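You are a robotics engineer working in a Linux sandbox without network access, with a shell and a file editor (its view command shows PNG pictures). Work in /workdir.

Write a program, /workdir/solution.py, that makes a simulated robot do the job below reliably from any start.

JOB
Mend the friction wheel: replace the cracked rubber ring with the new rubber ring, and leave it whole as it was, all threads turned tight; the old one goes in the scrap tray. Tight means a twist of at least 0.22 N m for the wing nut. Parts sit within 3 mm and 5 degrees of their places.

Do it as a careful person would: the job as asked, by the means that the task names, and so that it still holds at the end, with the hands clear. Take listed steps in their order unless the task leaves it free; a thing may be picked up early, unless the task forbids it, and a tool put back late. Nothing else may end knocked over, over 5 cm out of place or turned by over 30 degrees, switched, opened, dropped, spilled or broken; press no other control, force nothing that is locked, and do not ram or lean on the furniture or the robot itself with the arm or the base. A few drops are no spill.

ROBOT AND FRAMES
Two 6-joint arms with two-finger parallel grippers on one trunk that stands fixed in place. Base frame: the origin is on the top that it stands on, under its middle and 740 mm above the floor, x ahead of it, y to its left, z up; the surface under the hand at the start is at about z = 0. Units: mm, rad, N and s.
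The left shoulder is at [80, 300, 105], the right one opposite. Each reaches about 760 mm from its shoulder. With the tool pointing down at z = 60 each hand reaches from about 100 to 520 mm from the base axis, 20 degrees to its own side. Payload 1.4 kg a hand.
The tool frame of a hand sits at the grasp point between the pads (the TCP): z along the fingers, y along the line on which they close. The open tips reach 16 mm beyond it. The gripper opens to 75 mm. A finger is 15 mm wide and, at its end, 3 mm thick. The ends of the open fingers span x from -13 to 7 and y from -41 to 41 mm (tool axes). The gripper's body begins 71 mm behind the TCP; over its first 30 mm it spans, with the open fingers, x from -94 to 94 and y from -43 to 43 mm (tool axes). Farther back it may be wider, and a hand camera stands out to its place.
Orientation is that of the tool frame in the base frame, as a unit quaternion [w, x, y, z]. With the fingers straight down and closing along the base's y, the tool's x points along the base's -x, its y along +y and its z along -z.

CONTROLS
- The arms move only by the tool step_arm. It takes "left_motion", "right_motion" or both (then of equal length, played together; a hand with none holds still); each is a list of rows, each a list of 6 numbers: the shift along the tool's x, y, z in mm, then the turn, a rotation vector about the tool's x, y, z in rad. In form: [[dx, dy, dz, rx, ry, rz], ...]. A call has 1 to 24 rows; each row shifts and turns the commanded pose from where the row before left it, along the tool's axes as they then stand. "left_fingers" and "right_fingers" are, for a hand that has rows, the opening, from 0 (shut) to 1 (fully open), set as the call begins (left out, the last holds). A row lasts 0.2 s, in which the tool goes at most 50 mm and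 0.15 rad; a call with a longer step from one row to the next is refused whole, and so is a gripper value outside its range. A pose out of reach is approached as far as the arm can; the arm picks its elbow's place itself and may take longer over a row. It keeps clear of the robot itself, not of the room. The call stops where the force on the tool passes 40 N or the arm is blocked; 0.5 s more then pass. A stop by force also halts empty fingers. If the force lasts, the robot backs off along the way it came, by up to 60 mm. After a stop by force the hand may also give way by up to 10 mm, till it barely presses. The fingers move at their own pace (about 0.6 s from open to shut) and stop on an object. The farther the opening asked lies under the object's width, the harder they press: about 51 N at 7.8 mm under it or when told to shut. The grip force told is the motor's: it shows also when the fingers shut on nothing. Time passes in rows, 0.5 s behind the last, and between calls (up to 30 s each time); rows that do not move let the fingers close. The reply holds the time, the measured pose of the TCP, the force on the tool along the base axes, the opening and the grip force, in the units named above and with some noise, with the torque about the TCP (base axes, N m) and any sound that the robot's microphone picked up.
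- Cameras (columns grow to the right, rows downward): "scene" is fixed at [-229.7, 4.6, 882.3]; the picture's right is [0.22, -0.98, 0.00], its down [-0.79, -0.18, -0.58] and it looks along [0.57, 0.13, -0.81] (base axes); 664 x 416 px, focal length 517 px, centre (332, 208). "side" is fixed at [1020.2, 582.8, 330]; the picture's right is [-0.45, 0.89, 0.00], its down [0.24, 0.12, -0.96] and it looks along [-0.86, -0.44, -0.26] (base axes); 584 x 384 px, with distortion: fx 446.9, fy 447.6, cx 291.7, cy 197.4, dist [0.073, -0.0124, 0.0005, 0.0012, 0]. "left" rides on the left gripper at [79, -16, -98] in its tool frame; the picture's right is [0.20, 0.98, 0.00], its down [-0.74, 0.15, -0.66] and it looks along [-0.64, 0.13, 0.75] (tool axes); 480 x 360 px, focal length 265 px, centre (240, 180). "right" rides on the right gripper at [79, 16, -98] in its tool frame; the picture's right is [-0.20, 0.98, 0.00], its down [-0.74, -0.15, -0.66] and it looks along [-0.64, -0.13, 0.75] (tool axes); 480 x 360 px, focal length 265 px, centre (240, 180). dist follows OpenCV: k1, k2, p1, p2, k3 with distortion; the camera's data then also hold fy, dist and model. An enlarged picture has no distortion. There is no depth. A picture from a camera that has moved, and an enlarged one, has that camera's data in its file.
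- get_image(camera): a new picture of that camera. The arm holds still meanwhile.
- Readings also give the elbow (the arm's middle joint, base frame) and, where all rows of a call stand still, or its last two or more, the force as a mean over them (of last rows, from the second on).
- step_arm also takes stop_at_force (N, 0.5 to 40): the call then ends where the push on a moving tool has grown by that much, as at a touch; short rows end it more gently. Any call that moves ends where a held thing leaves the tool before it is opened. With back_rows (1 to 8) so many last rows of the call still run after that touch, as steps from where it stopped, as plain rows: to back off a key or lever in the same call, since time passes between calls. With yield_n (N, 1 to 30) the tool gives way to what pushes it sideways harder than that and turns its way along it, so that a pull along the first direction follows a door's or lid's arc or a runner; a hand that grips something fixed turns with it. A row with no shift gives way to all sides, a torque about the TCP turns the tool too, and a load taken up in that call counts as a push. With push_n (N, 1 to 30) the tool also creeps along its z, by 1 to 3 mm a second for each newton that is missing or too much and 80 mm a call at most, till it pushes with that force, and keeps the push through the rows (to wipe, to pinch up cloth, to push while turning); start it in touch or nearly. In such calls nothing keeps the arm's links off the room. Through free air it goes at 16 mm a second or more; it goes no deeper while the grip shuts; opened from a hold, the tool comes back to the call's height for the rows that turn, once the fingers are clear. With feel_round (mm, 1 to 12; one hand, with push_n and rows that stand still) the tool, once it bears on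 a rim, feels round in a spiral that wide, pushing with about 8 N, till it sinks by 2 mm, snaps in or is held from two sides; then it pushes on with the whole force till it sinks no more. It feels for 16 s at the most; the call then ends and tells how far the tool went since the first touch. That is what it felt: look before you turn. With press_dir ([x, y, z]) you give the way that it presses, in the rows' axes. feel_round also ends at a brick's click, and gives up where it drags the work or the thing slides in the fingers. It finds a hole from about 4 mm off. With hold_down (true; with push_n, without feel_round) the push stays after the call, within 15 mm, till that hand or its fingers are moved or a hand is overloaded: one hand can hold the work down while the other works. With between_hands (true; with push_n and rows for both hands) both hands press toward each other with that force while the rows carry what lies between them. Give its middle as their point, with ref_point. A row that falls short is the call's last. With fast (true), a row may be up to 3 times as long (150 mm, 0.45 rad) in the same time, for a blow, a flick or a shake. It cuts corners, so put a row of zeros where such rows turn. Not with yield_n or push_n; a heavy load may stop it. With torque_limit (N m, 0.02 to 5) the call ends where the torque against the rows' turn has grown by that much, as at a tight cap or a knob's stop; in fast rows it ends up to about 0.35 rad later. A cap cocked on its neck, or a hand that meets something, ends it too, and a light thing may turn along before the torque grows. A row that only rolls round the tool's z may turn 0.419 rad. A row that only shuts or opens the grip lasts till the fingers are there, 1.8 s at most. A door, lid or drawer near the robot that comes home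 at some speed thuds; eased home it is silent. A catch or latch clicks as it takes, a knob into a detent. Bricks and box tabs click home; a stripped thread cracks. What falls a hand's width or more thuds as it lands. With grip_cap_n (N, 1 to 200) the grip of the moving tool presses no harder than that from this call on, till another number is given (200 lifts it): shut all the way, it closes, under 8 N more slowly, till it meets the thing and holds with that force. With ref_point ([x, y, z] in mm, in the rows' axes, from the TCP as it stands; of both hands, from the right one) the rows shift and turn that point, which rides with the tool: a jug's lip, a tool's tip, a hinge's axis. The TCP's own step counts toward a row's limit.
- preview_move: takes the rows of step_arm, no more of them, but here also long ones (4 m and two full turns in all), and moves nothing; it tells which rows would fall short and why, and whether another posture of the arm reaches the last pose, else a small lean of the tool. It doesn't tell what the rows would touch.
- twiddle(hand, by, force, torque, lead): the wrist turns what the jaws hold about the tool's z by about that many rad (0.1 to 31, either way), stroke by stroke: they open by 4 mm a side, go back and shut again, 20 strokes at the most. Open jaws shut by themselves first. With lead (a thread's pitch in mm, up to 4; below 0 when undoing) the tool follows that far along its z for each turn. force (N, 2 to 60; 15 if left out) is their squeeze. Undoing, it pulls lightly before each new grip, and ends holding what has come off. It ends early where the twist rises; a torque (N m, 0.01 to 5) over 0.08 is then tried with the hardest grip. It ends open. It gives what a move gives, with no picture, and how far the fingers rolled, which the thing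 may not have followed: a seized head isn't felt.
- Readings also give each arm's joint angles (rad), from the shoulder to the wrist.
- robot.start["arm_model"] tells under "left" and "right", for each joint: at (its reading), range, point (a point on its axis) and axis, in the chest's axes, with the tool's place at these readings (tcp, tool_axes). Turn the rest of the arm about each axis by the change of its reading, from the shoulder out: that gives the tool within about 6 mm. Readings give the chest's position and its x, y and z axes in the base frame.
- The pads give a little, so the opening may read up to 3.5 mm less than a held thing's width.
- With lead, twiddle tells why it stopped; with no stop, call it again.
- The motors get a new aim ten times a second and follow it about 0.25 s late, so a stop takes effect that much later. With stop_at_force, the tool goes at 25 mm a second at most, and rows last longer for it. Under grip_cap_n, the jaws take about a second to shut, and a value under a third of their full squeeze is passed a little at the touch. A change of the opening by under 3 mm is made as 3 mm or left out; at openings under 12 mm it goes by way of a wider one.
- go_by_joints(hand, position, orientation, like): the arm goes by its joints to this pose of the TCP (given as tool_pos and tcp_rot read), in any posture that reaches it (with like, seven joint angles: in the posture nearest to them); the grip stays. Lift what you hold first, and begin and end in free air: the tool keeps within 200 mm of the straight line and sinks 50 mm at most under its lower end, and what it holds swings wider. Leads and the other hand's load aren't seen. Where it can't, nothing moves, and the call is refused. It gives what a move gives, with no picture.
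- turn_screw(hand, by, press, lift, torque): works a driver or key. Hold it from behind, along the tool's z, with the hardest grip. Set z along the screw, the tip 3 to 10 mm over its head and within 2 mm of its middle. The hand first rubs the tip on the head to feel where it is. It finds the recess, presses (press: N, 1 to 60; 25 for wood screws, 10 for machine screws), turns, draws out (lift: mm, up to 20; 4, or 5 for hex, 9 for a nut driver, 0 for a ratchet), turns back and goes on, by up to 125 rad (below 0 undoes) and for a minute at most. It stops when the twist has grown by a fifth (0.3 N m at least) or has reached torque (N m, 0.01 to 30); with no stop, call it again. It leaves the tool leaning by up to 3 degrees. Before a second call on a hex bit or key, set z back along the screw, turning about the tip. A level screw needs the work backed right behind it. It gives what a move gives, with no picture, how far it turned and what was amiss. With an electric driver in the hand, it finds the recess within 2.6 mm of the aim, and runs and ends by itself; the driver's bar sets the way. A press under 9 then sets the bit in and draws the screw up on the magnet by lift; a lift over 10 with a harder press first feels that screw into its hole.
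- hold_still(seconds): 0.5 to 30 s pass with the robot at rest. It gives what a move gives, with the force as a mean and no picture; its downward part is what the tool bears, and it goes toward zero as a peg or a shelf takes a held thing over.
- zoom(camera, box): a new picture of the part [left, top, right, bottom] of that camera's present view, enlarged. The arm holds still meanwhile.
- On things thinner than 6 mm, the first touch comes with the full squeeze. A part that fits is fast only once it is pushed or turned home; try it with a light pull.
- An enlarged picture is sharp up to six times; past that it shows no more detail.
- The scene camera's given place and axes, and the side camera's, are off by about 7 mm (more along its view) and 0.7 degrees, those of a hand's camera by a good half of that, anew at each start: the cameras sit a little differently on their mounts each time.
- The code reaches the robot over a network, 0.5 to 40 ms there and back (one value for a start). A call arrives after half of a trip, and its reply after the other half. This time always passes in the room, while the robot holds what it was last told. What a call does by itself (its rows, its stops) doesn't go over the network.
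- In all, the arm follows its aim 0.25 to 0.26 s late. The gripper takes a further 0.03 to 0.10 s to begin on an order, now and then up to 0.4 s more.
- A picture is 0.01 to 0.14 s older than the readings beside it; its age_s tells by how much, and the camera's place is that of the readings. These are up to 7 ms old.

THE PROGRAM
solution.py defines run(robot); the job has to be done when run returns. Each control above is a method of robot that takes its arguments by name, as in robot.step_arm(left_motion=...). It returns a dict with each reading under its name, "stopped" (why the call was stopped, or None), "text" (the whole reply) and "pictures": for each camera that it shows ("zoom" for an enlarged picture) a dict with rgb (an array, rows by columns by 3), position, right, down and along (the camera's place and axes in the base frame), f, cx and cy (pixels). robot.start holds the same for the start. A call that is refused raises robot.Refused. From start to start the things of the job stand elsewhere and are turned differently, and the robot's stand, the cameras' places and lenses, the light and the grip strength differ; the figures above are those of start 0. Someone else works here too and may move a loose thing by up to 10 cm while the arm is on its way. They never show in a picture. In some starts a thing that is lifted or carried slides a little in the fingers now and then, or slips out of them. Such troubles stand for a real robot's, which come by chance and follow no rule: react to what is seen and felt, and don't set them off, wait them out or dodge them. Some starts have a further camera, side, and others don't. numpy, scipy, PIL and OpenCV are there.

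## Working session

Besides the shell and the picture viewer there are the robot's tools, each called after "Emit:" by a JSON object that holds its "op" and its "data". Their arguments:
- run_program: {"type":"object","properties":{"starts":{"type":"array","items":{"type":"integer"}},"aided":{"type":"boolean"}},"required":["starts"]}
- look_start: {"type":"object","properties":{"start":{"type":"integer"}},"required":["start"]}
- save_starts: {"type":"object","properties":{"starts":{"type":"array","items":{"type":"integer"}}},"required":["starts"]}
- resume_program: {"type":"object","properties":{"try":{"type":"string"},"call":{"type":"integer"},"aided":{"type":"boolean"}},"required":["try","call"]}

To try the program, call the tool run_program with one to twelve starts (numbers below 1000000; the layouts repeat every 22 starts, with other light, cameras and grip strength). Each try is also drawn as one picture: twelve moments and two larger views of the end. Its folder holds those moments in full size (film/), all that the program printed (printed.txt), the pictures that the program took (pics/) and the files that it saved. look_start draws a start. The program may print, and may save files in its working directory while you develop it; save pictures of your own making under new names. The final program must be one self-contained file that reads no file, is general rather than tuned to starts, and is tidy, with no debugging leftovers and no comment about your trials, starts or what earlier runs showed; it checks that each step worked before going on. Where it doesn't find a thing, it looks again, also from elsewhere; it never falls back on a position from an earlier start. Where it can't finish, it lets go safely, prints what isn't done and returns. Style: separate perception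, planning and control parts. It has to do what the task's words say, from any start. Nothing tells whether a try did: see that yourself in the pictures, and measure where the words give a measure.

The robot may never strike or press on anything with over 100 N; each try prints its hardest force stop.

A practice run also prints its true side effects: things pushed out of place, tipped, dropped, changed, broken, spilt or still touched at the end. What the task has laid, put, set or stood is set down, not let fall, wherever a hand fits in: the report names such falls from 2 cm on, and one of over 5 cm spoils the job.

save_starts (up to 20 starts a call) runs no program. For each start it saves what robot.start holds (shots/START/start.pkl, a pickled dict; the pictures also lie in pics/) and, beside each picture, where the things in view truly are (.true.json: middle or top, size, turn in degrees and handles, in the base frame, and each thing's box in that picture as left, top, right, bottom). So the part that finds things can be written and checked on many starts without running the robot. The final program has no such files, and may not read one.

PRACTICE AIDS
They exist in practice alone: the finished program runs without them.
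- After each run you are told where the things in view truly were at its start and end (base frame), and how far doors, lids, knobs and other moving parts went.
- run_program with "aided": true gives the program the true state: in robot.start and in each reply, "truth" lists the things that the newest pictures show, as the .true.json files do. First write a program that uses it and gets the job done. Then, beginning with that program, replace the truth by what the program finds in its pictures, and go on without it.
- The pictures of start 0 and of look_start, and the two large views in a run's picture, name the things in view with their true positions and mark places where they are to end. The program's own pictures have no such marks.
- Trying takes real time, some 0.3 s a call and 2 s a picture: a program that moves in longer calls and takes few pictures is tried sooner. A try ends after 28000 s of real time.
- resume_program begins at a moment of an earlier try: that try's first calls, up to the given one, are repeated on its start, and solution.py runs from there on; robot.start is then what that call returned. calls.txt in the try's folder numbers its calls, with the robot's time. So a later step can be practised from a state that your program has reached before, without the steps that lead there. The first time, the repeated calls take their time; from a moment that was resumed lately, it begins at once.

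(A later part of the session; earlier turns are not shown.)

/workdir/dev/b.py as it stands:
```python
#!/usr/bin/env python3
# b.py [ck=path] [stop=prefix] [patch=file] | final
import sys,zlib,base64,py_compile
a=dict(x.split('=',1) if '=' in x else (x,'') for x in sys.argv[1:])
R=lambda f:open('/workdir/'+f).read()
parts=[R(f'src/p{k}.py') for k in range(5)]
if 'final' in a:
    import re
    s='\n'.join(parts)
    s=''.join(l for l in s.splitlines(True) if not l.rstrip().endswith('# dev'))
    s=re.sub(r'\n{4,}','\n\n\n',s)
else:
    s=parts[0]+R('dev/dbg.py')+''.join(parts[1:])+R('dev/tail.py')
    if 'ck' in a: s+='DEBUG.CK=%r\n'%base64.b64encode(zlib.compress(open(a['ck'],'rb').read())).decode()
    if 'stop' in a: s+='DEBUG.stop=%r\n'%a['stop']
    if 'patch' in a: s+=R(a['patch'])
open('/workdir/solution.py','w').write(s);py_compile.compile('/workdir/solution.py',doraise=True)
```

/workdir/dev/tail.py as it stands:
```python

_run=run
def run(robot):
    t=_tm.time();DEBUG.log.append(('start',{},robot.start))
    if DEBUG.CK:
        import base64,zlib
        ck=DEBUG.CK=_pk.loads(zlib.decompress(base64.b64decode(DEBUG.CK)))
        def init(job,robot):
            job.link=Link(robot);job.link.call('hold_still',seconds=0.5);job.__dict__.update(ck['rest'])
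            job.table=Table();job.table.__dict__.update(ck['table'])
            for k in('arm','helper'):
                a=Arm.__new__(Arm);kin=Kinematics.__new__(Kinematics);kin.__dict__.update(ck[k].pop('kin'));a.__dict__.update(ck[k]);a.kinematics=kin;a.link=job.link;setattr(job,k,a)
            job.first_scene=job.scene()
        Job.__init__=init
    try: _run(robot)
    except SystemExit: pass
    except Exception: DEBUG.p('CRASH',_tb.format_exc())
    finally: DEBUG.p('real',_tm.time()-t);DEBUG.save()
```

```bash
cd /workdir; ls; ls dev src; wc -l src/*.py dev/dbg.py dev/tail.py dev/b.py; cat src/p0.py
```

```text
__pycache__
dev
pics
runs
shots
solution.py
src
start0
dev:
a.png
b.png
b.py
ba.py
build.sh
cams.py
ck_bare.pkl
col.py
dbg.py
dead.py
e1.py
e2.py
e3.py
e4.py
e5.py
e6.py
err.py
fba.py
fing.py
g1.py
g2.py
head.py
hull.py
kin.py
lay.py
lib.py
load.py
m0.png
m1.png
m2.png
m3.png
mods.py
mont.py
mt.py
play.py
poses.pkl
reach.py
rec.py
resp.py
t3.py
t_fine.py
t_fine2.py
t_nut.py
t_plan.py
t_spot.py
tail.py
v1.py
vis0.py
wing.py
x.sh
x10.py
x11.py
x7.py
x8.py
x9.py
xh.py

src:
p0.py
p1.py
p2.py
p3.py
p4.py
  125 src/p0.py
  443 src/p1.py
  195 src/p2.py
  324 src/p3.py
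  416 src/p4.py
   46 dev/dbg.py
   18 dev/tail.py
   17 dev/b.py
 1584 total
"""Replaces the rubber ring of the friction wheel.

One arm undoes the three wing nuts, parks them and the clamp plate on the table, lays the
cracked ring in the scrap tray, seats the new ring, and puts the plate and the nuts back.
The other arm only helps to search, and fetches the new ring if that lies out of reach.

Units are mm, rad, N and N m. A pose is a 4 x 4 matrix. The origin of a part lies in the
middle of its underside; that of the wheel lies on the table, with x towards a stud.
"""
from collections import namedtuple
from functools import cached_property, partial

import cv2
import numpy as np
from scipy.optimize import least_squares
from scipy.spatial.transform import Rotation

# --------------------------------------------------------------------------------------
# Dimensions
# --------------------------------------------------------------------------------------

DISC_R, DISC_TOP = 68.0, 30.0
STUD_ANGLES = np.arange(3) * 2 * np.pi / 3
STUDS = 45.0 * np.stack([np.cos(STUD_ANGLES), np.sin(STUD_ANGLES), np.zeros(3)], 1)
STUD_R, STUD_TOP, STUD_TOP_R, PITCH = 4.0, 58.5, 3.1, 1.25
STUD_HEAD = np.array([(STUD_R, 57.4), (STUD_TOP_R, STUD_TOP)])
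RING_R, RING_WALL_R, RING_H = 76.0, 68.0, 16.0
RING_SECTION = np.array([(60, 0.7), (60.7, 0), (70, 0), (73.2, 1.6), (75.2, 4.5), (76, 8),
                         (75.2, 11.5), (73.2, 14.4), (70, 16), (60.7, 16), (60, 15.3)])
PLATE_SEAT = DISC_TOP + RING_H
PLATE_R, PLATE_H, PLATE_EDGE, HOLE_R = 68.0, 2.5, 1.5, 4.7
HUB_R, HUB_BORE, HUB_TOP = 12.45, 9.3, 20.6
NUT_SEAT = PLATE_SEAT + PLATE_H
NUT_R, NUT_BORE, NUT_H, WING_R = 6.75, 4.3, 10.0, 18.0
WING_CREST = np.array([(8.5, 12.5), (10, 15), (11.5, 17.5), (13.2, 18.5), (15, 19.5), (16.2, 18.5)])
TRAY_HALF, TRAY_FLOOR, TRAY_RIM = 100.0, 4.0, 30.0
TRAY_SECTION = np.array([(95, 0), (TRAY_HALF, TRAY_RIM)])
TIP, FULL_OPENING = 16.0, 75.0


# --------------------------------------------------------------------------------------
# Geometry
# --------------------------------------------------------------------------------------

def frame(rotation, position):
    pose = np.eye(4)
    pose[:3, :3], pose[:3, 3] = rotation, position
    return pose


def apply(pose, points):
    return np.asarray(points, float) @ pose[:3, :3].T + pose[:3, 3]


def invert(pose):
    return frame(pose[:3, :3].T, -pose[:3, :3].T @ pose[:3, 3])


def turn(vector):
    return cv2.Rodrigues(np.asarray(vector, float))[0]


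def from_step(step):
    return frame(turn(step[3:6]), step[:3])


def to_step(pose):
    return np.r_[pose[:3, 3], Rotation.from_matrix(pose[:3, :3]).as_rotvec()]


def shift(x=0.0, y=0.0, z=0.0):
    return frame(np.eye(3), [x, y, z])


def spin(angle):
    return frame(turn([0, 0, angle]), [0, 0, 0])


def flat(position, yaw=0.0):
    return frame(turn([0, 0, yaw]), position)


def at_height(point, height):
    return np.array([point[0], point[1], height], float)


def facing(pose, yaw):
    """This pose turned about its own z to a yaw."""
    return pose @ spin(yaw - yaw_of(pose))


def tool_down(position, heading, lean=0.0):
    """A tool that points down, its camera facing the heading and its fingers leaning that way."""
    return frame(turn([0, 0, heading]) @ turn([0, -lean, 0]) @ np.diag([-1.0, 1.0, -1.0]), position)


def yaw_of(pose):
    return np.arctan2(pose[1, 0], pose[0, 0])


def tilt_of(pose):
    return np.arccos(np.clip(pose[2, 2], -1, 1))


def heading_of(tool):
    return np.arctan2(-tool[0, 1], tool[1, 1])


def wrap(angle, period=2 * np.pi):
    return (angle + period / 2) % period - period / 2


def direction(angle):
    return np.stack([np.cos(angle), np.sin(angle), np.zeros_like(angle)], -1)


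def apart(first, second):
    """The level distance between points."""
    return np.linalg.norm(np.asarray(first)[..., :2] - np.asarray(second)[..., :2], axis=-1)


def orthonormal(matrix):
    u, _, v = np.linalg.svd(matrix)
    return u @ v
```

```bash
cd /workdir; cat src/p1.py
```

```text
# --------------------------------------------------------------------------------------
# Perception: pictures
# --------------------------------------------------------------------------------------

TABLE_COLOUR = np.array([0.82, 1.0, 1.17])
FINGER_HULLS = (
    np.array([(6, 0, 16), (6, 2.5, 15), (-5, 0, 16), (-15.5, 0, 5), (-25, 0, -8), (6, 8.5, -14),
              (6, 11, -27), (12, 0, -27), (-38, 0, -30)]),
    np.array([(6, 11, -27), (12, 0, -27), (-38, 0, -30), (-55, 0, -68), (20, 0, -68), (20, 16, -70), (0, 40, -66)]))
PALM_HULL = np.array([(x, y, z) for x, z in ((-26, -66), (10, -90)) for y in (-110, 110)])


def colour_balance(rgb):
    """Gains that take a camera's colour cast away, judged by the table, the bluest large thing."""
    pixels = cv2.GaussianBlur(rgb.astype(np.float32), (0, 0), 2)[::4, ::4].reshape(-1, 3)
    pixels = pixels[pixels[:, 2] > 80]
    blueness = (pixels[:, 2] - pixels[:, 0]) / (pixels[:, 2] + pixels[:, 0])
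    table = np.median(pixels[blueness > np.percentile(blueness, 80)], 0)
    return (TABLE_COLOUR * table[1] / table).astype(np.float32)


class Picture:
    """A picture with its camera's pose; its properties are maps of one feature each."""

    def __init__(self, raw, balance, pose=None, tool=None, opening=None):
        self.rgb, self.balance = raw["rgb"], balance
        self.focal = raw["f"]
        self.centre = np.array([raw["cx"], raw["cy"]]) - 0.5
        axes = orthonormal(np.stack([raw["right"], raw["down"], raw["along"]], 1))
        self.pose = frame(axes, raw["position"]) if pose is None else pose
        self.tool, self.opening = tool, opening

    @property
    def eye(self):
        return self.pose[:3, 3]

    def project(self, points):
        local = apply(invert(self.pose), points)
        return self.centre + self.focal * local[..., :2] / np.maximum(local[..., 2:], 1e-3)

    def cast(self, pixels, height):
        """Where the rays through these pixels meet the level plane at this height."""
        pixels = np.asarray(pixels, float)
        rays = np.concatenate([(pixels - self.centre) / self.focal, np.ones(pixels.shape[:-1] + (1,))], -1)
        rays = rays @ self.pose[:3, :3].T
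        return self.eye + rays * (height - self.eye[2]) / np.minimum(rays[..., 2:], -1e-3)

    def sample(self, feature, pixels):
        """A feature at these pixels; NaN outside the picture."""
        grid = np.clip(pixels, -9, 9000).astype(np.float32)
        values = cv2.remap(getattr(self, feature).astype(np.float32), grid.reshape(len(grid), -1, 2), None,
                           cv2.INTER_LINEAR, borderMode=cv2.BORDER_CONSTANT, borderValue=float("nan"))
        return values.reshape(grid.shape[:-1])

    def shows(self, mask, points):
        """Whether these points of the room appear within a mask and clear of the gripper."""
        pixels = self.project(points)
        return (self.sample(mask, pixels) > 0.5) & (self.sample("hidden", pixels) < 0.5)

    def sees(self, points):
        return self.sample("hidden", self.project(points)) < 0.5

    @cached_property
    def smooth(self):
        return cv2.GaussianBlur(self.rgb.astype(np.float32), (0, 0), 0.7) * self.balance

    @cached_property
    def value(self):
        return self.smooth.max(2) / 100

    @cached_property
    def brightness(self):
        return np.log(self.smooth.mean(2) + 10)

    @cached_property
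    def goldness(self):
        return np.clip(self.smooth[..., :2].min(2) - self.smooth[..., 2], 0, None) / 100

    @cached_property
    def blueness(self):
        return (self.smooth[..., 2] - self.smooth[..., 0]) / (self.smooth[..., 2] + self.smooth[..., 0] + 10)

    @cached_property
    def redness(self):
        return (self.smooth[..., 0] - self.smooth[..., 1:].max(2)) / (self.smooth[..., 0] + 20)

    @cached_property
    def gold(self):
        return (self.goldness * 100 / (self.smooth[..., :2].max(2) + 20) > 0.27) & ~self.red

    @cached_property
    def red(self):
        return self.redness > 0.35

    @cached_property
    def table_value(self):
        blue = (self.blueness > 0.11) & (self.value > 0.7)
        return np.median(self.value[blue]) if blue.mean() > 0.02 else 1.5

    @cached_property
    def table(self):
        return (self.blueness > 0.105) & (self.value > 0.55 * self.table_value) & (self.value < 1.6 * self.table_value)

    @cached_property
    def black(self):
        return (self.value < 0.5 * self.table_value) & (self.blueness < 0.09) & ~self.red

    @cached_property
    def brown(self):
        dull = (self.value > 0.42 * self.table_value) & (self.value < 1.25 * self.table_value)
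        return dull & (self.blueness < -0.02) & ~self.red & ~self.gold

    @cached_property
    def hidden(self):
        """Where a hand's camera sees its own gripper."""
        mask = np.zeros(self.rgb.shape[:2], np.uint8)
        if self.opening is not None:
            hulls = [(hull + [0, self.opening / 2, 0]) * [1, side, 1] for hull in FINGER_HULLS for side in (-1, 1)]
            for hull in hulls + [PALM_HULL]:
                corners = self.project(apply(self.tool, hull)).round().astype(np.int32)
                cv2.fillConvexPoly(mask, cv2.convexHull(corners), 1)
            size = 2 * int(1 + self.focal / 250) + 1
            mask = cv2.dilate(mask, np.ones((size, size), np.uint8))
        return mask


# --------------------------------------------------------------------------------------
# Perception: fitting the outlines of a part to the edges in a picture
# --------------------------------------------------------------------------------------

# At an outline, the feature rises outwards (sign 1), falls (-1) or does either (0).
Outline = namedtuple("Outline", "points along outward feature sign threshold")
Edge = namedtuple("Edge", "feature sign threshold")


class Fit(namedtuple("Fit", "pose support seen")):
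    """A part's pose and, for each outline, how many points met an edge and how many were in view."""

    def holds(self, share=0.5, least=30):
        return self.support.sum() >= max(least, share * self.seen.sum())


def circle(centre, radius, count, edge):
    outward = direction(np.arange(count) * 2 * np.pi / count)
    return Outline(np.asarray(centre) + radius * outward, np.cross([0, 0, 1.0], outward), outward, *edge)


def segment(start, end, outward, count, edge):
    start, end = np.asarray(start, float), np.asarray(end, float)
    along = np.tile((end - start) / np.linalg.norm(end - start), (count, 1))
    return Outline(np.linspace(start, end, count), along, np.tile(np.asarray(outward, float), (count, 1)), *edge)


def silhouette(centre, section, eye, outer, count, edge):
    """The outer or inner silhouette, seen from the eye, of a round part with this (radius, height) section."""
    outline, eye = circle(centre, 0, count, edge), eye - centre
    angles = np.arctan2(section[:, 0] - (outline.outward @ eye)[:, None], eye[2] - section[:, 1])
    radii, heights = section[angles.argmax(1) if outer else angles.argmin(1)].T
    return outline._replace(points=outline.points + outline.outward * radii[:, None] + np.outer(heights, [0, 0, 1]))


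def find_edges(picture, pose, outline, reach):
    """The strongest edge within so many pixels across each point of an outline."""
    at = picture.project(apply(pose, outline.points))
    tangent = picture.project(apply(pose, outline.points + 0.1 * outline.along)) - at
    normal = tangent[:, ::-1] * [1, -1] / (np.linalg.norm(tangent, axis=1, keepdims=True) + 1e-9)
    outward = picture.project(apply(pose, outline.points + 0.1 * outline.outward)) - at
    normal *= np.sign((outward * normal).sum(1, keepdims=True))
    offsets = np.arange(-reach - 1, reach + 1.01, 0.5)
    profile = picture.sample(outline.feature, at[:, None] + offsets[:, None] * normal[:, None])
    slope = np.nan_to_num(profile[:, 4:] - profile[:, :-4])
    slope = slope * outline.sign if outline.sign else np.abs(slope)
    rows, best = np.arange(len(at)), slope.argmax(1)
    peak = np.clip(best, 1, slope.shape[1] - 2)
    before, top, after = (slope[rows, peak + k] for k in (-1, 0, 1))
    fraction = np.clip(0.25 * (before - after) / np.minimum(before - 2 * top + after, -1e-9), -0.5, 0.5)
    edges = at + (offsets[peak + 2] + fraction)[:, None] * normal
    visible = picture.sample("hidden", at) < 0.1
    found = visible & (best == peak) & (top > outline.threshold) & (picture.sample("hidden", edges) < 0.1)
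    return visible, found, edges, normal


def fit_outlines(picture, pose, outlines, reaches, freedom):
    """Refines a pose; freedom is how far it may be off along and about its own axes."""
    freedom, step = np.asarray(freedom, float), np.zeros(6)
    points = np.concatenate([outline.points for outline in outlines])

    def misfit(trial):
        return ((picture.project(apply(pose @ from_step(trial * freedom), points)) - edges) * normals).sum(1)

    for reach in reaches:
        matches = [find_edges(picture, pose @ from_step(step * freedom), outline, reach) for outline in outlines]
        visible, found, edges, normals = (np.concatenate(column) for column in zip(*matches))
        for scale in np.geomspace(reach / 2, max(0.4, reach / 8), 6):
            error = misfit(step)
            slopes = np.stack([(misfit(step + 1e-4 * unit) - error) / 1e-4 for unit in np.eye(6)], 1) * found[:, None]
            weighted = slopes.T / (scale ** 2 + error ** 2)
            step = step - np.linalg.solve(weighted @ slopes + np.eye(6), weighted @ error + step)
    starts = np.cumsum([0] + [len(outline.points) for outline in outlines[:-1]])
    close = found & (np.abs(misfit(step)) < 1.0)
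    DEBUG.fit = (picture, pose @ from_step(step * freedom), outlines)  # dev
    return Fit(pose @ from_step(step * freedom), np.add.reduceat(close * 1, starts), np.add.reduceat(visible * 1, starts))


def finger_outlines(opening):
    edges = [((4.2, 0, 16), (-3.3, 0, 16), (0, 0, 1)), ((-6.3, 0, 14.5), (-14.8, 0, 5.5), (-1, 0, 1)),
             ((-16.6, 0, 3), (-24.2, 0, -7.4), (-1, 0, 0.6)), ((5.8, 4.1, 8.8), (5.6, 8.2, -12.8), (0, 1, 0))]
    offset = np.array([0, opening / 2, 0])
    return [segment((start + offset) * mirror, (end + offset) * mirror, outward * mirror, 12, Edge("value", 1, 0.08))
            for start, end, outward in edges for mirror in np.array([(1, -1, 1), (1, 1, 1)])]


ANY_EDGE = Edge("brightness", 0, 0.08)
INTO_GOLD, OUT_OF_GOLD = Edge("goldness", 1, 0.15), Edge("goldness", -1, 0.15)


def plate_outlines(height=0.0):
    return [circle((0, 0, height + PLATE_EDGE), PLATE_R, 160, OUT_OF_GOLD),
            circle((0, 0, height + HUB_TOP), HUB_BORE, 48, ANY_EDGE),
            circle((0, 0, height + HUB_TOP), HUB_R, 48, ANY_EDGE)]


def hole_outlines(eye):
    section = np.array([(HOLE_R, 0), (HOLE_R, PLATE_H)])
    return [silhouette(stud, section, eye, False, 32, INTO_GOLD) for stud in STUDS]


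def stud_outlines(studs=range(3)):
    return [circle(STUDS[k] + [0, 0, STUD_TOP], STUD_TOP_R, 24, ANY_EDGE) for k in studs]


def stud_head_outlines(stud, eye):
    """The flanks and the far side of a stud's head, against the plate."""
    edge, away = Edge("blueness", -1, 0.08), direction(np.arctan2(*(stud - eye)[1::-1]))
    head = silhouette(stud, STUD_HEAD, eye, True, 48, edge)
    far = head.outward @ away > 0
    sides = np.outer([1, -1], np.cross(away, [0, 0, 1]))
    return [Outline(head.points[far], head.along[far], head.outward[far], *edge)] + [
        segment(at_height(stud + STUD_R * side, STUD_TOP - 5), at_height(stud + STUD_R * side, STUD_TOP - 1), side, 6, edge)
        for side in sides]


def wheel_outlines(nuts):
    """The wheel with its plate on and tight nuts on these studs."""
    return (plate_outlines(PLATE_SEAT) + stud_outlines(k for k in range(3) if k not in nuts)
            + [circle(STUDS[k] + [0, 0, NUT_SEAT + NUT_H], NUT_R, 32, INTO_GOLD) for k in nuts])


def ring_outlines(eye, mask):
    edges = [Edge("value", 1, 0.15), Edge("value", -1, 0.15)] if mask == "black" else [Edge("blueness", 0, 0.06)] * 2
    return [silhouette(np.zeros(3), RING_SECTION, eye, outer, 120, edge) for outer, edge in zip((True, False), edges)]


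# --------------------------------------------------------------------------------------
# Perception: finding the things
# --------------------------------------------------------------------------------------

CELL = 5.0
GRID = np.stack(np.meshgrid(np.arange(0, 900, CELL), np.arange(-750, 750, CELL), [0.0], indexing="ij"), -1)[:, :, 0]
Spot = namedtuple("Spot", "position score")


def from_above(picture, mask, height):
    """A mask as it lies on the table's grid, for things at this height."""
    points = GRID + [0, 0, height]
    steep = apart(points, picture.eye) < 3.5 * (picture.eye[2] - height)
    return picture.shows(mask, points) & steep


def spot_round(picture, height, bands, spokes=24):
    """The middle of the round thing that best shows each band's mask at that band's radius."""
    maps = {mask: from_above(picture, mask, height) for _, mask in bands}
    votes = np.zeros(GRID.shape[:2], np.float32)
    for way in direction(np.arange(spokes) * 2 * np.pi / spokes)[:, :2]:
        votes += np.all([np.roll(maps[mask], -np.round(radius * way / CELL).astype(int), (0, 1)) for radius, mask in bands], 0)
    votes = cv2.GaussianBlur(votes, (0, 0), 1.0) / spokes
    best = np.unravel_index(votes.argmax(), votes.shape)
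    return Spot(GRID[best], votes[best])


def spot_wheel(picture):
    return spot_round(picture, PLATE_SEAT, [(28, "gold"), (60, "gold"), (90, "table")])


def spot_plate(picture):
    return spot_round(picture, PLATE_H, [(28, "gold"), (60, "gold"), (78, "table")])


def spot_ring(picture, mask):
    return spot_round(picture, RING_H / 2, [(38, "table"), (RING_WALL_R, mask), (97, "table")])


def spot_tray(picture):
    """The square that holds the most red and the least bare table; its position ends with its yaw."""
    red, table = from_above(picture, "red", TRAY_RIM / 2), from_above(picture, "table", TRAY_RIM / 2)
    evidence = red.astype(np.float32) - table
    x, y = np.meshgrid(*[np.arange(-30, 31) * CELL] * 2, indexing="ij")
    best = Spot(None, -np.inf)
    for yaw in np.radians(np.arange(0, 90, 5)):
        extent = np.maximum(abs(x * np.cos(yaw) + y * np.sin(yaw)), abs(y * np.cos(yaw) - x * np.sin(yaw)))
        square = (extent < TRAY_HALF + CELL).astype(np.float32)
        scores = cv2.filter2D(evidence, -1, square / square.sum(), borderType=cv2.BORDER_CONSTANT)
        at = np.unravel_index(scores.argmax(), scores.shape)
        if scores[at] > best.score:
            best = Spot(np.r_[GRID[at], yaw], scores[at])
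    return best


def stud_yaw(picture, pose, height):
    """The turn of a plate that lays its three studs, holes or nuts on what isn't gold."""
    marks = np.concatenate([circle(stud + [0, 0, height], radius, 12, ANY_EDGE).points for stud in STUDS for radius in (2, 4)])
    yaws = np.radians(np.arange(120.0))
    points = np.array([apply(pose @ spin(yaw), marks) for yaw in yaws])
    hits = (picture.sees(points) & ~picture.shows("gold", points)).sum(1)
    return yaws[np.convolve(np.tile(hits, 3), np.ones(5), "same")[120:240].argmax()]


def fit_rim(picture, spot, height):
    """The pose, but for its yaw, of a plate whose underside lies this far above the pose."""
    rim = plate_outlines(height)[:1]
    return fit_outlines(picture, flat(spot.position), rim, [28, 20, 12, 5], [12, 12, 10, 0.07, 0.07, 0]).pose


def find_wheel(picture):
    """The whole wheel, nuts on."""
    spot = spot_wheel(picture)
    if spot.score < 0.1:
        return None
    pose = fit_rim(picture, spot, PLATE_SEAT)
    pose = pose @ spin(stud_yaw(picture, pose, NUT_SEAT + NUT_H))
    outlines, freedom = wheel_outlines(range(3)), [10, 10, 10, 0.07, 0.07, 0.1]
    pose = fit_outlines(picture, pose, outlines[:1] + outlines[3:], [10, 5], freedom).pose
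    fit = fit_outlines(picture, pose, outlines, [3, 2], freedom)
    return fit.pose if fit.holds(0.55, 120) else None


def fit_plate(picture, pose, slack=4.0):
    eye, freedom = apply(invert(pose), picture.eye), [slack] * 3 + [slack / 80] * 3
    pose = fit_outlines(picture, pose, plate_outlines()[:1], [4 * slack, 2 * slack, 4], freedom[:5] + [0]).pose
    pose = pose @ spin(wrap(stud_yaw(picture, pose, PLATE_EDGE), 2 * np.pi / 3))
    fit = fit_outlines(picture, pose, plate_outlines() + hole_outlines(eye), [4, 3, 2], freedom)
    return fit.pose if fit.holds(0.55, 100) and (fit.support[3:] > 8).sum() >= 2 else None


def find_plate(picture):
    """The plate lying on the table."""
    spot = spot_plate(picture)
    return fit_plate(picture, fit_rim(picture, spot, 0)) if spot.score > 0.1 else None


def fit_ring(picture, pose, mask, slack=4.0, tilt=0.04):
    for reaches in ([3 * slack, 1.5 * slack], [4, 2]):
        outlines = ring_outlines(apply(invert(pose), picture.eye), mask)
        fit = fit_outlines(picture, pose, outlines, reaches, [slack] * 3 + [tilt, tilt, 0])
        pose = fit.pose
    return pose if fit.holds(0.5, 60) else None


def find_ring(picture, mask):
    """The black or the brown ring lying on the table."""
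    spot = spot_ring(picture, mask)
    return fit_ring(picture, flat(spot.position), mask, 7.0, 0.07) if spot.score > 0.1 else None


def find_tray(picture):
    spot = spot_tray(picture)
    if spot.score < 0.15:
        return None
    pose = flat(spot.position[:3], spot.position[3])
    sides = silhouette(np.zeros(3), TRAY_SECTION, apply(invert(pose), picture.eye), True, 4, ANY_EDGE)
    outlines = [segment(middle - 75 * along, middle + 75 * along, outward, 30, Edge("redness", -1, 0.15))
                for middle, along, outward in zip(*sides[:3])]
    fit = fit_outlines(picture, pose, outlines, [20, 10, 4], [12, 12, 0, 0, 0, 0.1])
    return fit.pose if min(fit.support[::2].sum(), fit.support[1::2].sum()) >= 8 else None


def wing_yaw(picture, nut, feature):
    """The turn of an upright nut that lays the crests of its wings on the least of a background's feature."""
    crests = np.array([(side * radius, y, height) for radius, height in WING_CREST for side in (-1, 1) for y in (-1, 0, 1)])
    yaws = np.radians(np.arange(0, 180, 3.0))
    points = np.array([apply(nut @ spin(yaw), crests) for yaw in yaws])
    values = picture.sample(feature, picture.project(points))
    background = np.nanmedian(values)
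    evidence = np.where(picture.sees(points), background - values, 0).sum(1)
    return yaws[np.convolve(np.tile(evidence, 3), np.ones(3), "same")[60:120].argmax()]


def nut_outlines(outer=ANY_EDGE, inner=ANY_EDGE):
    """The edges of a nut's top face; its flanks mirror what is round it."""
    return [circle((0, 0, NUT_H), NUT_R, 60, outer), circle((0, 0, NUT_H), NUT_BORE, 40, inner)]


def spot_nut(picture, near, within, but=()):
    """The upright nut on the table that shows best within so far of a place: a grey top round a bore."""
    steps = np.arange(-within - 30, within + 30, 0.7)
    points = np.stack(np.meshgrid(near[0] + steps, near[1] + steps, [near[2] + NUT_H], indexing="ij"), -1)[:, :, 0]
    seen = picture.sees(points)
    grey = np.nan_to_num(np.clip(1 - picture.sample("blueness", picture.project(points)) / 0.15, 0, 1)) * seen
    clutter = seen & ~picture.shows("table", points)
    radius = np.hypot(*np.meshgrid(*[np.arange(-40, 41) * 0.7] * 2))

    def mean(image, inner, outer):
        band = ((radius >= inner) & (radius < outer)).astype(np.float32)
        return cv2.filter2D(image.astype(np.float32), -1, band / band.sum())

    scores = mean(grey, NUT_BORE + 0.5, NUT_R - 0.5) - mean(grey, NUT_R + 1, NUT_R + 4) - 2 * mean(clutter, 20, 28)
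    scores *= (apart(points, near) < within) * mean(seen, 0, NUT_R + 4)
    for other in but:
        scores *= apart(points, other) > WING_R
    best = np.unravel_index(scores.argmax(), scores.shape)
    return Spot(at_height(points[best], near[2]), scores[best])


def find_nut(picture, near, within, but=()):
    """A nut standing on the table, with x along its wings."""
    spot = spot_nut(picture, near, within, but)
    if spot.score < 0.3:
        return None
    outlines = nut_outlines(Edge("blueness", 1, 0.04), Edge("blueness", -1, 0.04))
    fit = fit_outlines(picture, flat(spot.position), outlines, [5, 3, 2], [2, 2, 1, 0, 0, 0])
    return fit.pose @ spin(wing_yaw(picture, fit.pose, "blueness")) if fit.holds(0.35, 25) else None


def fit_held_nut(picture, pose):
    """A nut between the fingers, which fix its place along y."""
    pose = fit_outlines(picture, pose, nut_outlines(), [30, 15, 6], [3, 0.3, 2, 0, 0, 0]).pose
    fit = fit_outlines(picture, pose, nut_outlines(), [5, 2], [2, 0.3, 2, 0, 0.05, 0])
    return fit.pose if fit.holds(0.45, 30) else None


def fit_stud(picture, stud):
    """The place of a bare stud that stands out of the plate."""
    outlines = stud_head_outlines(np.zeros(3), picture.eye - stud)
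    fit = fit_outlines(picture, flat(stud), outlines, [picture.focal / 50, picture.focal / 150 + 1, 2], [2, 2, 0, 0, 0, 0])
    return fit.pose[:3, 3] if fit.holds(0.55, 20) else None


# For each large thing: how it is spotted from afar, and how its pose is found from nearby.
Finder = namedtuple("Finder", "spot find")
RING_MASKS = {"old ring": "brown", "new ring": "black"}
FINDERS = {"wheel": Finder(spot_wheel, find_wheel), "plate": Finder(spot_plate, find_plate), "tray": Finder(spot_tray, find_tray),
           **{name: Finder(partial(spot_ring, mask=mask), partial(find_ring, mask=mask)) for name, mask in RING_MASKS.items()}}
```

```bash
cd /workdir; cat src/p2.py
```

```text
# --------------------------------------------------------------------------------------
# Planning: the arm's kinematics
# --------------------------------------------------------------------------------------

JOINTS = [0, 1, 3, 4, 5, 6]


class Kinematics:
    """Where an arm's six joints put its tool, and how to set them for a pose."""

    def __init__(self, model, chest):
        self.axes = np.array(model["axis"])[JOINTS] @ chest[:3, :3].T
        self.axes /= np.linalg.norm(self.axes, axis=1, keepdims=True)
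        self.points = apply(chest, np.array(model["point"])[JOINTS])
        self.rest, self.limits = np.array(model["at"])[JOINTS], np.array(model["range"])[JOINTS]
        self.tool = chest @ frame(orthonormal(np.array(model["tool_axes"]).T), model["tcp"])
        self.shoulder = at_height(self.points[0], 0)

    def azimuth(self, point):
        return np.arctan2(point[1] - self.shoulder[1], point[0] - self.shoulder[0])

    def forward_with_slopes(self, angles):
        pose, axes, points = np.eye(4), [], []
        for axis, point, angle in zip(self.axes, self.points, angles - self.rest):
            axes.append(pose[:3, :3] @ axis)
            points.append(apply(pose, point))
            rotation = turn(axis * angle)
            pose = pose @ frame(rotation, point - rotation @ point)
        pose = pose @ self.tool
        return pose, np.c_[np.cross(axes, pose[:3, 3] - points), axes].T

    def forward(self, angles):
        return self.forward_with_slopes(angles)[0]

    def inverse(self, target, angles=None):
        """The angles for a pose, whatever their limits; None beyond the arm's length."""
        if angles is None:
            azimuth = self.azimuth(target[:3, 3])
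            angles = self.rest + np.array([azimuth, 0, 0, 0, 0, wrap(heading_of(target) - azimuth)]) * self.axes[:, 2]
        weights = np.array([1, 1, 1, 200, 200, 200.0])
        for _ in range(30):
            pose, slopes = self.forward_with_slopes(angles)
            error = weights * np.r_[target[:3, 3] - pose[:3, 3], cv2.Rodrigues(target[:3, :3] @ pose[:3, :3].T)[0][:, 0]]
            if np.linalg.norm(error) < 0.01:
                return angles
            slopes = weights[:, None] * slopes
            change = np.linalg.solve(slopes.T @ slopes + 4 * np.eye(6), slopes.T @ error)
            angles = angles + change * min(1, 0.4 / np.abs(change).max())
        return None

    def allows(self, angles, margin):
        return angles is not None and np.all(np.abs(angles - self.limits.mean(1)) < np.ptp(self.limits, axis=1) / 2 - margin)

    def leaning(self, target, lean):
        """This pose with its fingers leaning away from the shoulder."""
        axis = direction(self.azimuth(target[:3, 3]) - np.pi / 2)
        return frame(turn(lean * axis) @ target[:3, :3], target[:3, 3])


def straight_path(kinematics, start, target, pivot, pace, swing):
    """Tool poses that take a point of the tool along a straight line and keep the wrist within its range."""
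    ends = np.array([apply(start, pivot), apply(target, pivot)])
    rolls = [wrap(heading_of(pose) - kinematics.azimuth(end)) for pose, end in zip((start, target), ends)]
    leans = [spin(-heading_of(pose)) @ pose for pose in (start, target)]
    tilt = to_step(invert(leans[0]) @ leans[1])[3:]

    def pose_at(part):
        point = ends[0] + part * (ends[1] - ends[0])
        heading = kinematics.azimuth(point) + rolls[0] + part * (rolls[1] - rolls[0])
        rotation = turn([0, 0, heading]) @ leans[0][:3, :3] @ turn(part * tilt)
        return frame(rotation, point - rotation @ pivot)

    samples = [pose_at(part) for part in np.linspace(0, 1, 9)]
    steps = np.array([to_step(invert(first) @ second) for first, second in zip(samples, samples[1:])])
    longest = max(np.linalg.norm(steps[:, :3], axis=1).max() / pace, np.linalg.norm(steps[:, 3:], axis=1).max() / swing)
    count = max(1, int(np.ceil(8 * longest - 0.01)))
    return [pose_at(part / count) for part in range(1, count + 1)]


def viewpoint(kinematics, place, height=115.0):
    """A tool pose whose camera sees a place clear of the fingers."""
    azimuth = kinematics.azimuth(place)
    lean = np.clip((apart(place, kinematics.shoulder) - 400) / 500, 0, 0.45)
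    tool = tool_down([0, 0, height], azimuth, lean)
    eye = apply(tool, [79, 0, -98])
    return shift(*at_height(place - eye - eye[2] * np.tan(0.44 + lean) * direction(azimuth), 0)) @ tool


def lookouts(kinematics):
    """Tool poses near the shoulder that between them look over the arm's part of the table."""
    inwards = -np.sign(kinematics.shoulder[1])
    return [tool_down(kinematics.shoulder + 200 * direction(inwards * azimuth) + [0, 0, 170], inwards * (azimuth + roll), 0.15)
            for azimuth, roll in ((-0.1, -0.8), (0.0, 0.0), (0.6, 0.0), (0.8, 0.5))]


# --------------------------------------------------------------------------------------
# Planning: room on the table, and grasps
# --------------------------------------------------------------------------------------

NUTS = ["nut 1", "nut 2", "nut 3"]
RADII = {"wheel": RING_R, "old ring": RING_R, "new ring": RING_R, "plate": PLATE_R, **dict.fromkeys(NUTS, WING_R)}
HAND_POINTS, HAND_R = np.array([(55, 0, -85), (-55, 0, -85), (-45, 0, -200)]), 50.0
GRIP_HEIGHT = TIP + 3


class Table:
    """The known things, and the cells of the grid that are seen to hold nothing tall."""

    def __init__(self):
        self.things = {}
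        self.low = np.zeros(GRID.shape[:2], bool)

    def note(self, picture):
        self.low |= from_above(picture, "table", 0)

    def place(self, name, pose):
        self.things[name] = pose
        self.low |= self.distance(name, GRID) < 25

    def position(self, name):
        return self.things[name][:3, 3]

    def distance(self, name, points):
        if name == "tray":
            return np.abs(apply(invert(self.things[name]), points)[..., :2]).max(-1) - TRAY_HALF
        return apart(points, self.position(name)) - RADII[name]

    def room(self, points, but):
        """How far these points are from the known things."""
        return np.min([self.distance(name, points) for name in self.things if name not in but], 0)

    def headroom(self):
        """For each cell, how far it is from anything that may be tall."""
        low = cv2.morphologyEx(self.low.astype(np.uint8), cv2.MORPH_CLOSE, np.ones((5, 5), np.uint8))
        return CELL * cv2.distanceTransform(low, cv2.DIST_L2, 5)

    def parking_place(self, name, near, shoulders, reach=370.0):
        """The free place for a thing that lies nearest to a point and within reach of these shoulders."""
        free = (self.room(GRID, [name]) > RADII[name] + 37) & (self.headroom() > 125)
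        for shoulder in shoulders:
            free &= (apart(GRID, shoulder) > 200) & (apart(GRID, shoulder) < reach)
        return GRID[free][apart(GRID[free], near).argmin()] if free.any() else None


def cells(points):
    indices = np.round((np.asarray(points) - GRID[0, 0])[..., :2] / CELL).astype(int)
    return tuple(np.clip(indices, 0, np.array(GRID.shape[:2]) - 1).T)


def grip_from_above(part, heading, height=GRIP_HEIGHT):
    """The tool pose that is square on a nut or on the plate's hub."""
    return facing(part, heading) @ tool_down([0, 0, height], 0.0)


def ring_in_hand(lean, side):
    """A ring's pose in the tool's frame when its wall is gripped on this side."""
    tool = tool_down(np.zeros(3), 0.0, lean)
    return invert(shift(*([0, side * RING_WALL_R, RING_H / 2 + 1] - 10 * tool[:3, 2])) @ tool)


Choice = namedtuple("Choice", "cost pose")


def best_ring_turn(arm, table, name, place, held):
    """Of the turns of a held ring at a place, the reachable one that leaves the hand the most room."""
    headroom, wheel, choices = table.headroom(), table.things["wheel"], []
    beneath = [other for other in ("wheel", "tray") if other in table.things and table.distance(other, place[:3, 3]) < -40]
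    for roll in np.radians(np.arange(-90, 91, 10)):
        pose = facing(place, arm.azimuth(place[:3, 3]) + roll)
        tool = pose @ invert(held)
        if "wheel" in beneath and apart(apply(wheel, STUDS), apply(tool, [0, 0, 10])).min() < 42:
            continue
        fingers = apply(tool, [(x, y, z) for y in (-20, 20) for x, z in ((0, 14), (-30, -20))])
        crowding = np.clip(25 - table.room(fingers, [name] + beneath), 0, None).max() if "wheel" not in beneath else 0
        overhead = np.clip(HAND_R + 50 - headroom[cells(apply(tool, HAND_POINTS))], 0, None).mean()
        choices.append(Choice(10 * abs(roll) + 4 * crowding + overhead, pose))
    for choice in sorted(choices, key=lambda choice: choice.cost):
        if all(arm.solve(shift(z=rise) @ choice.pose @ invert(held), margin=0.03) is not None for rise in (45, -8)):
            return choice
    return Choice(np.inf, None)


def plan_ring_move(arm, table, name, source, target):
    """The grasp that suits both places best, with the ring's turn at the source; None if there is none."""
    best_cost, best = np.inf, None
    for lean in (0.0, 0.15, 0.3, 0.45, 0.55, 0.65, 0.72):
        for side in (-1, 1):
            held = ring_in_hand(lean, side)
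            if 40 * lean < best_cost:
                pick, put = (best_ring_turn(arm, table, name, place, held) for place in (source, target))
                if 40 * lean + pick.cost + put.cost < best_cost:
                    best_cost, best = 40 * lean + pick.cost + put.cost, (held, pick.pose)
                    DEBUG.plan = (lean, side, round(pick.cost), round(put.cost))  # dev
    return best
```

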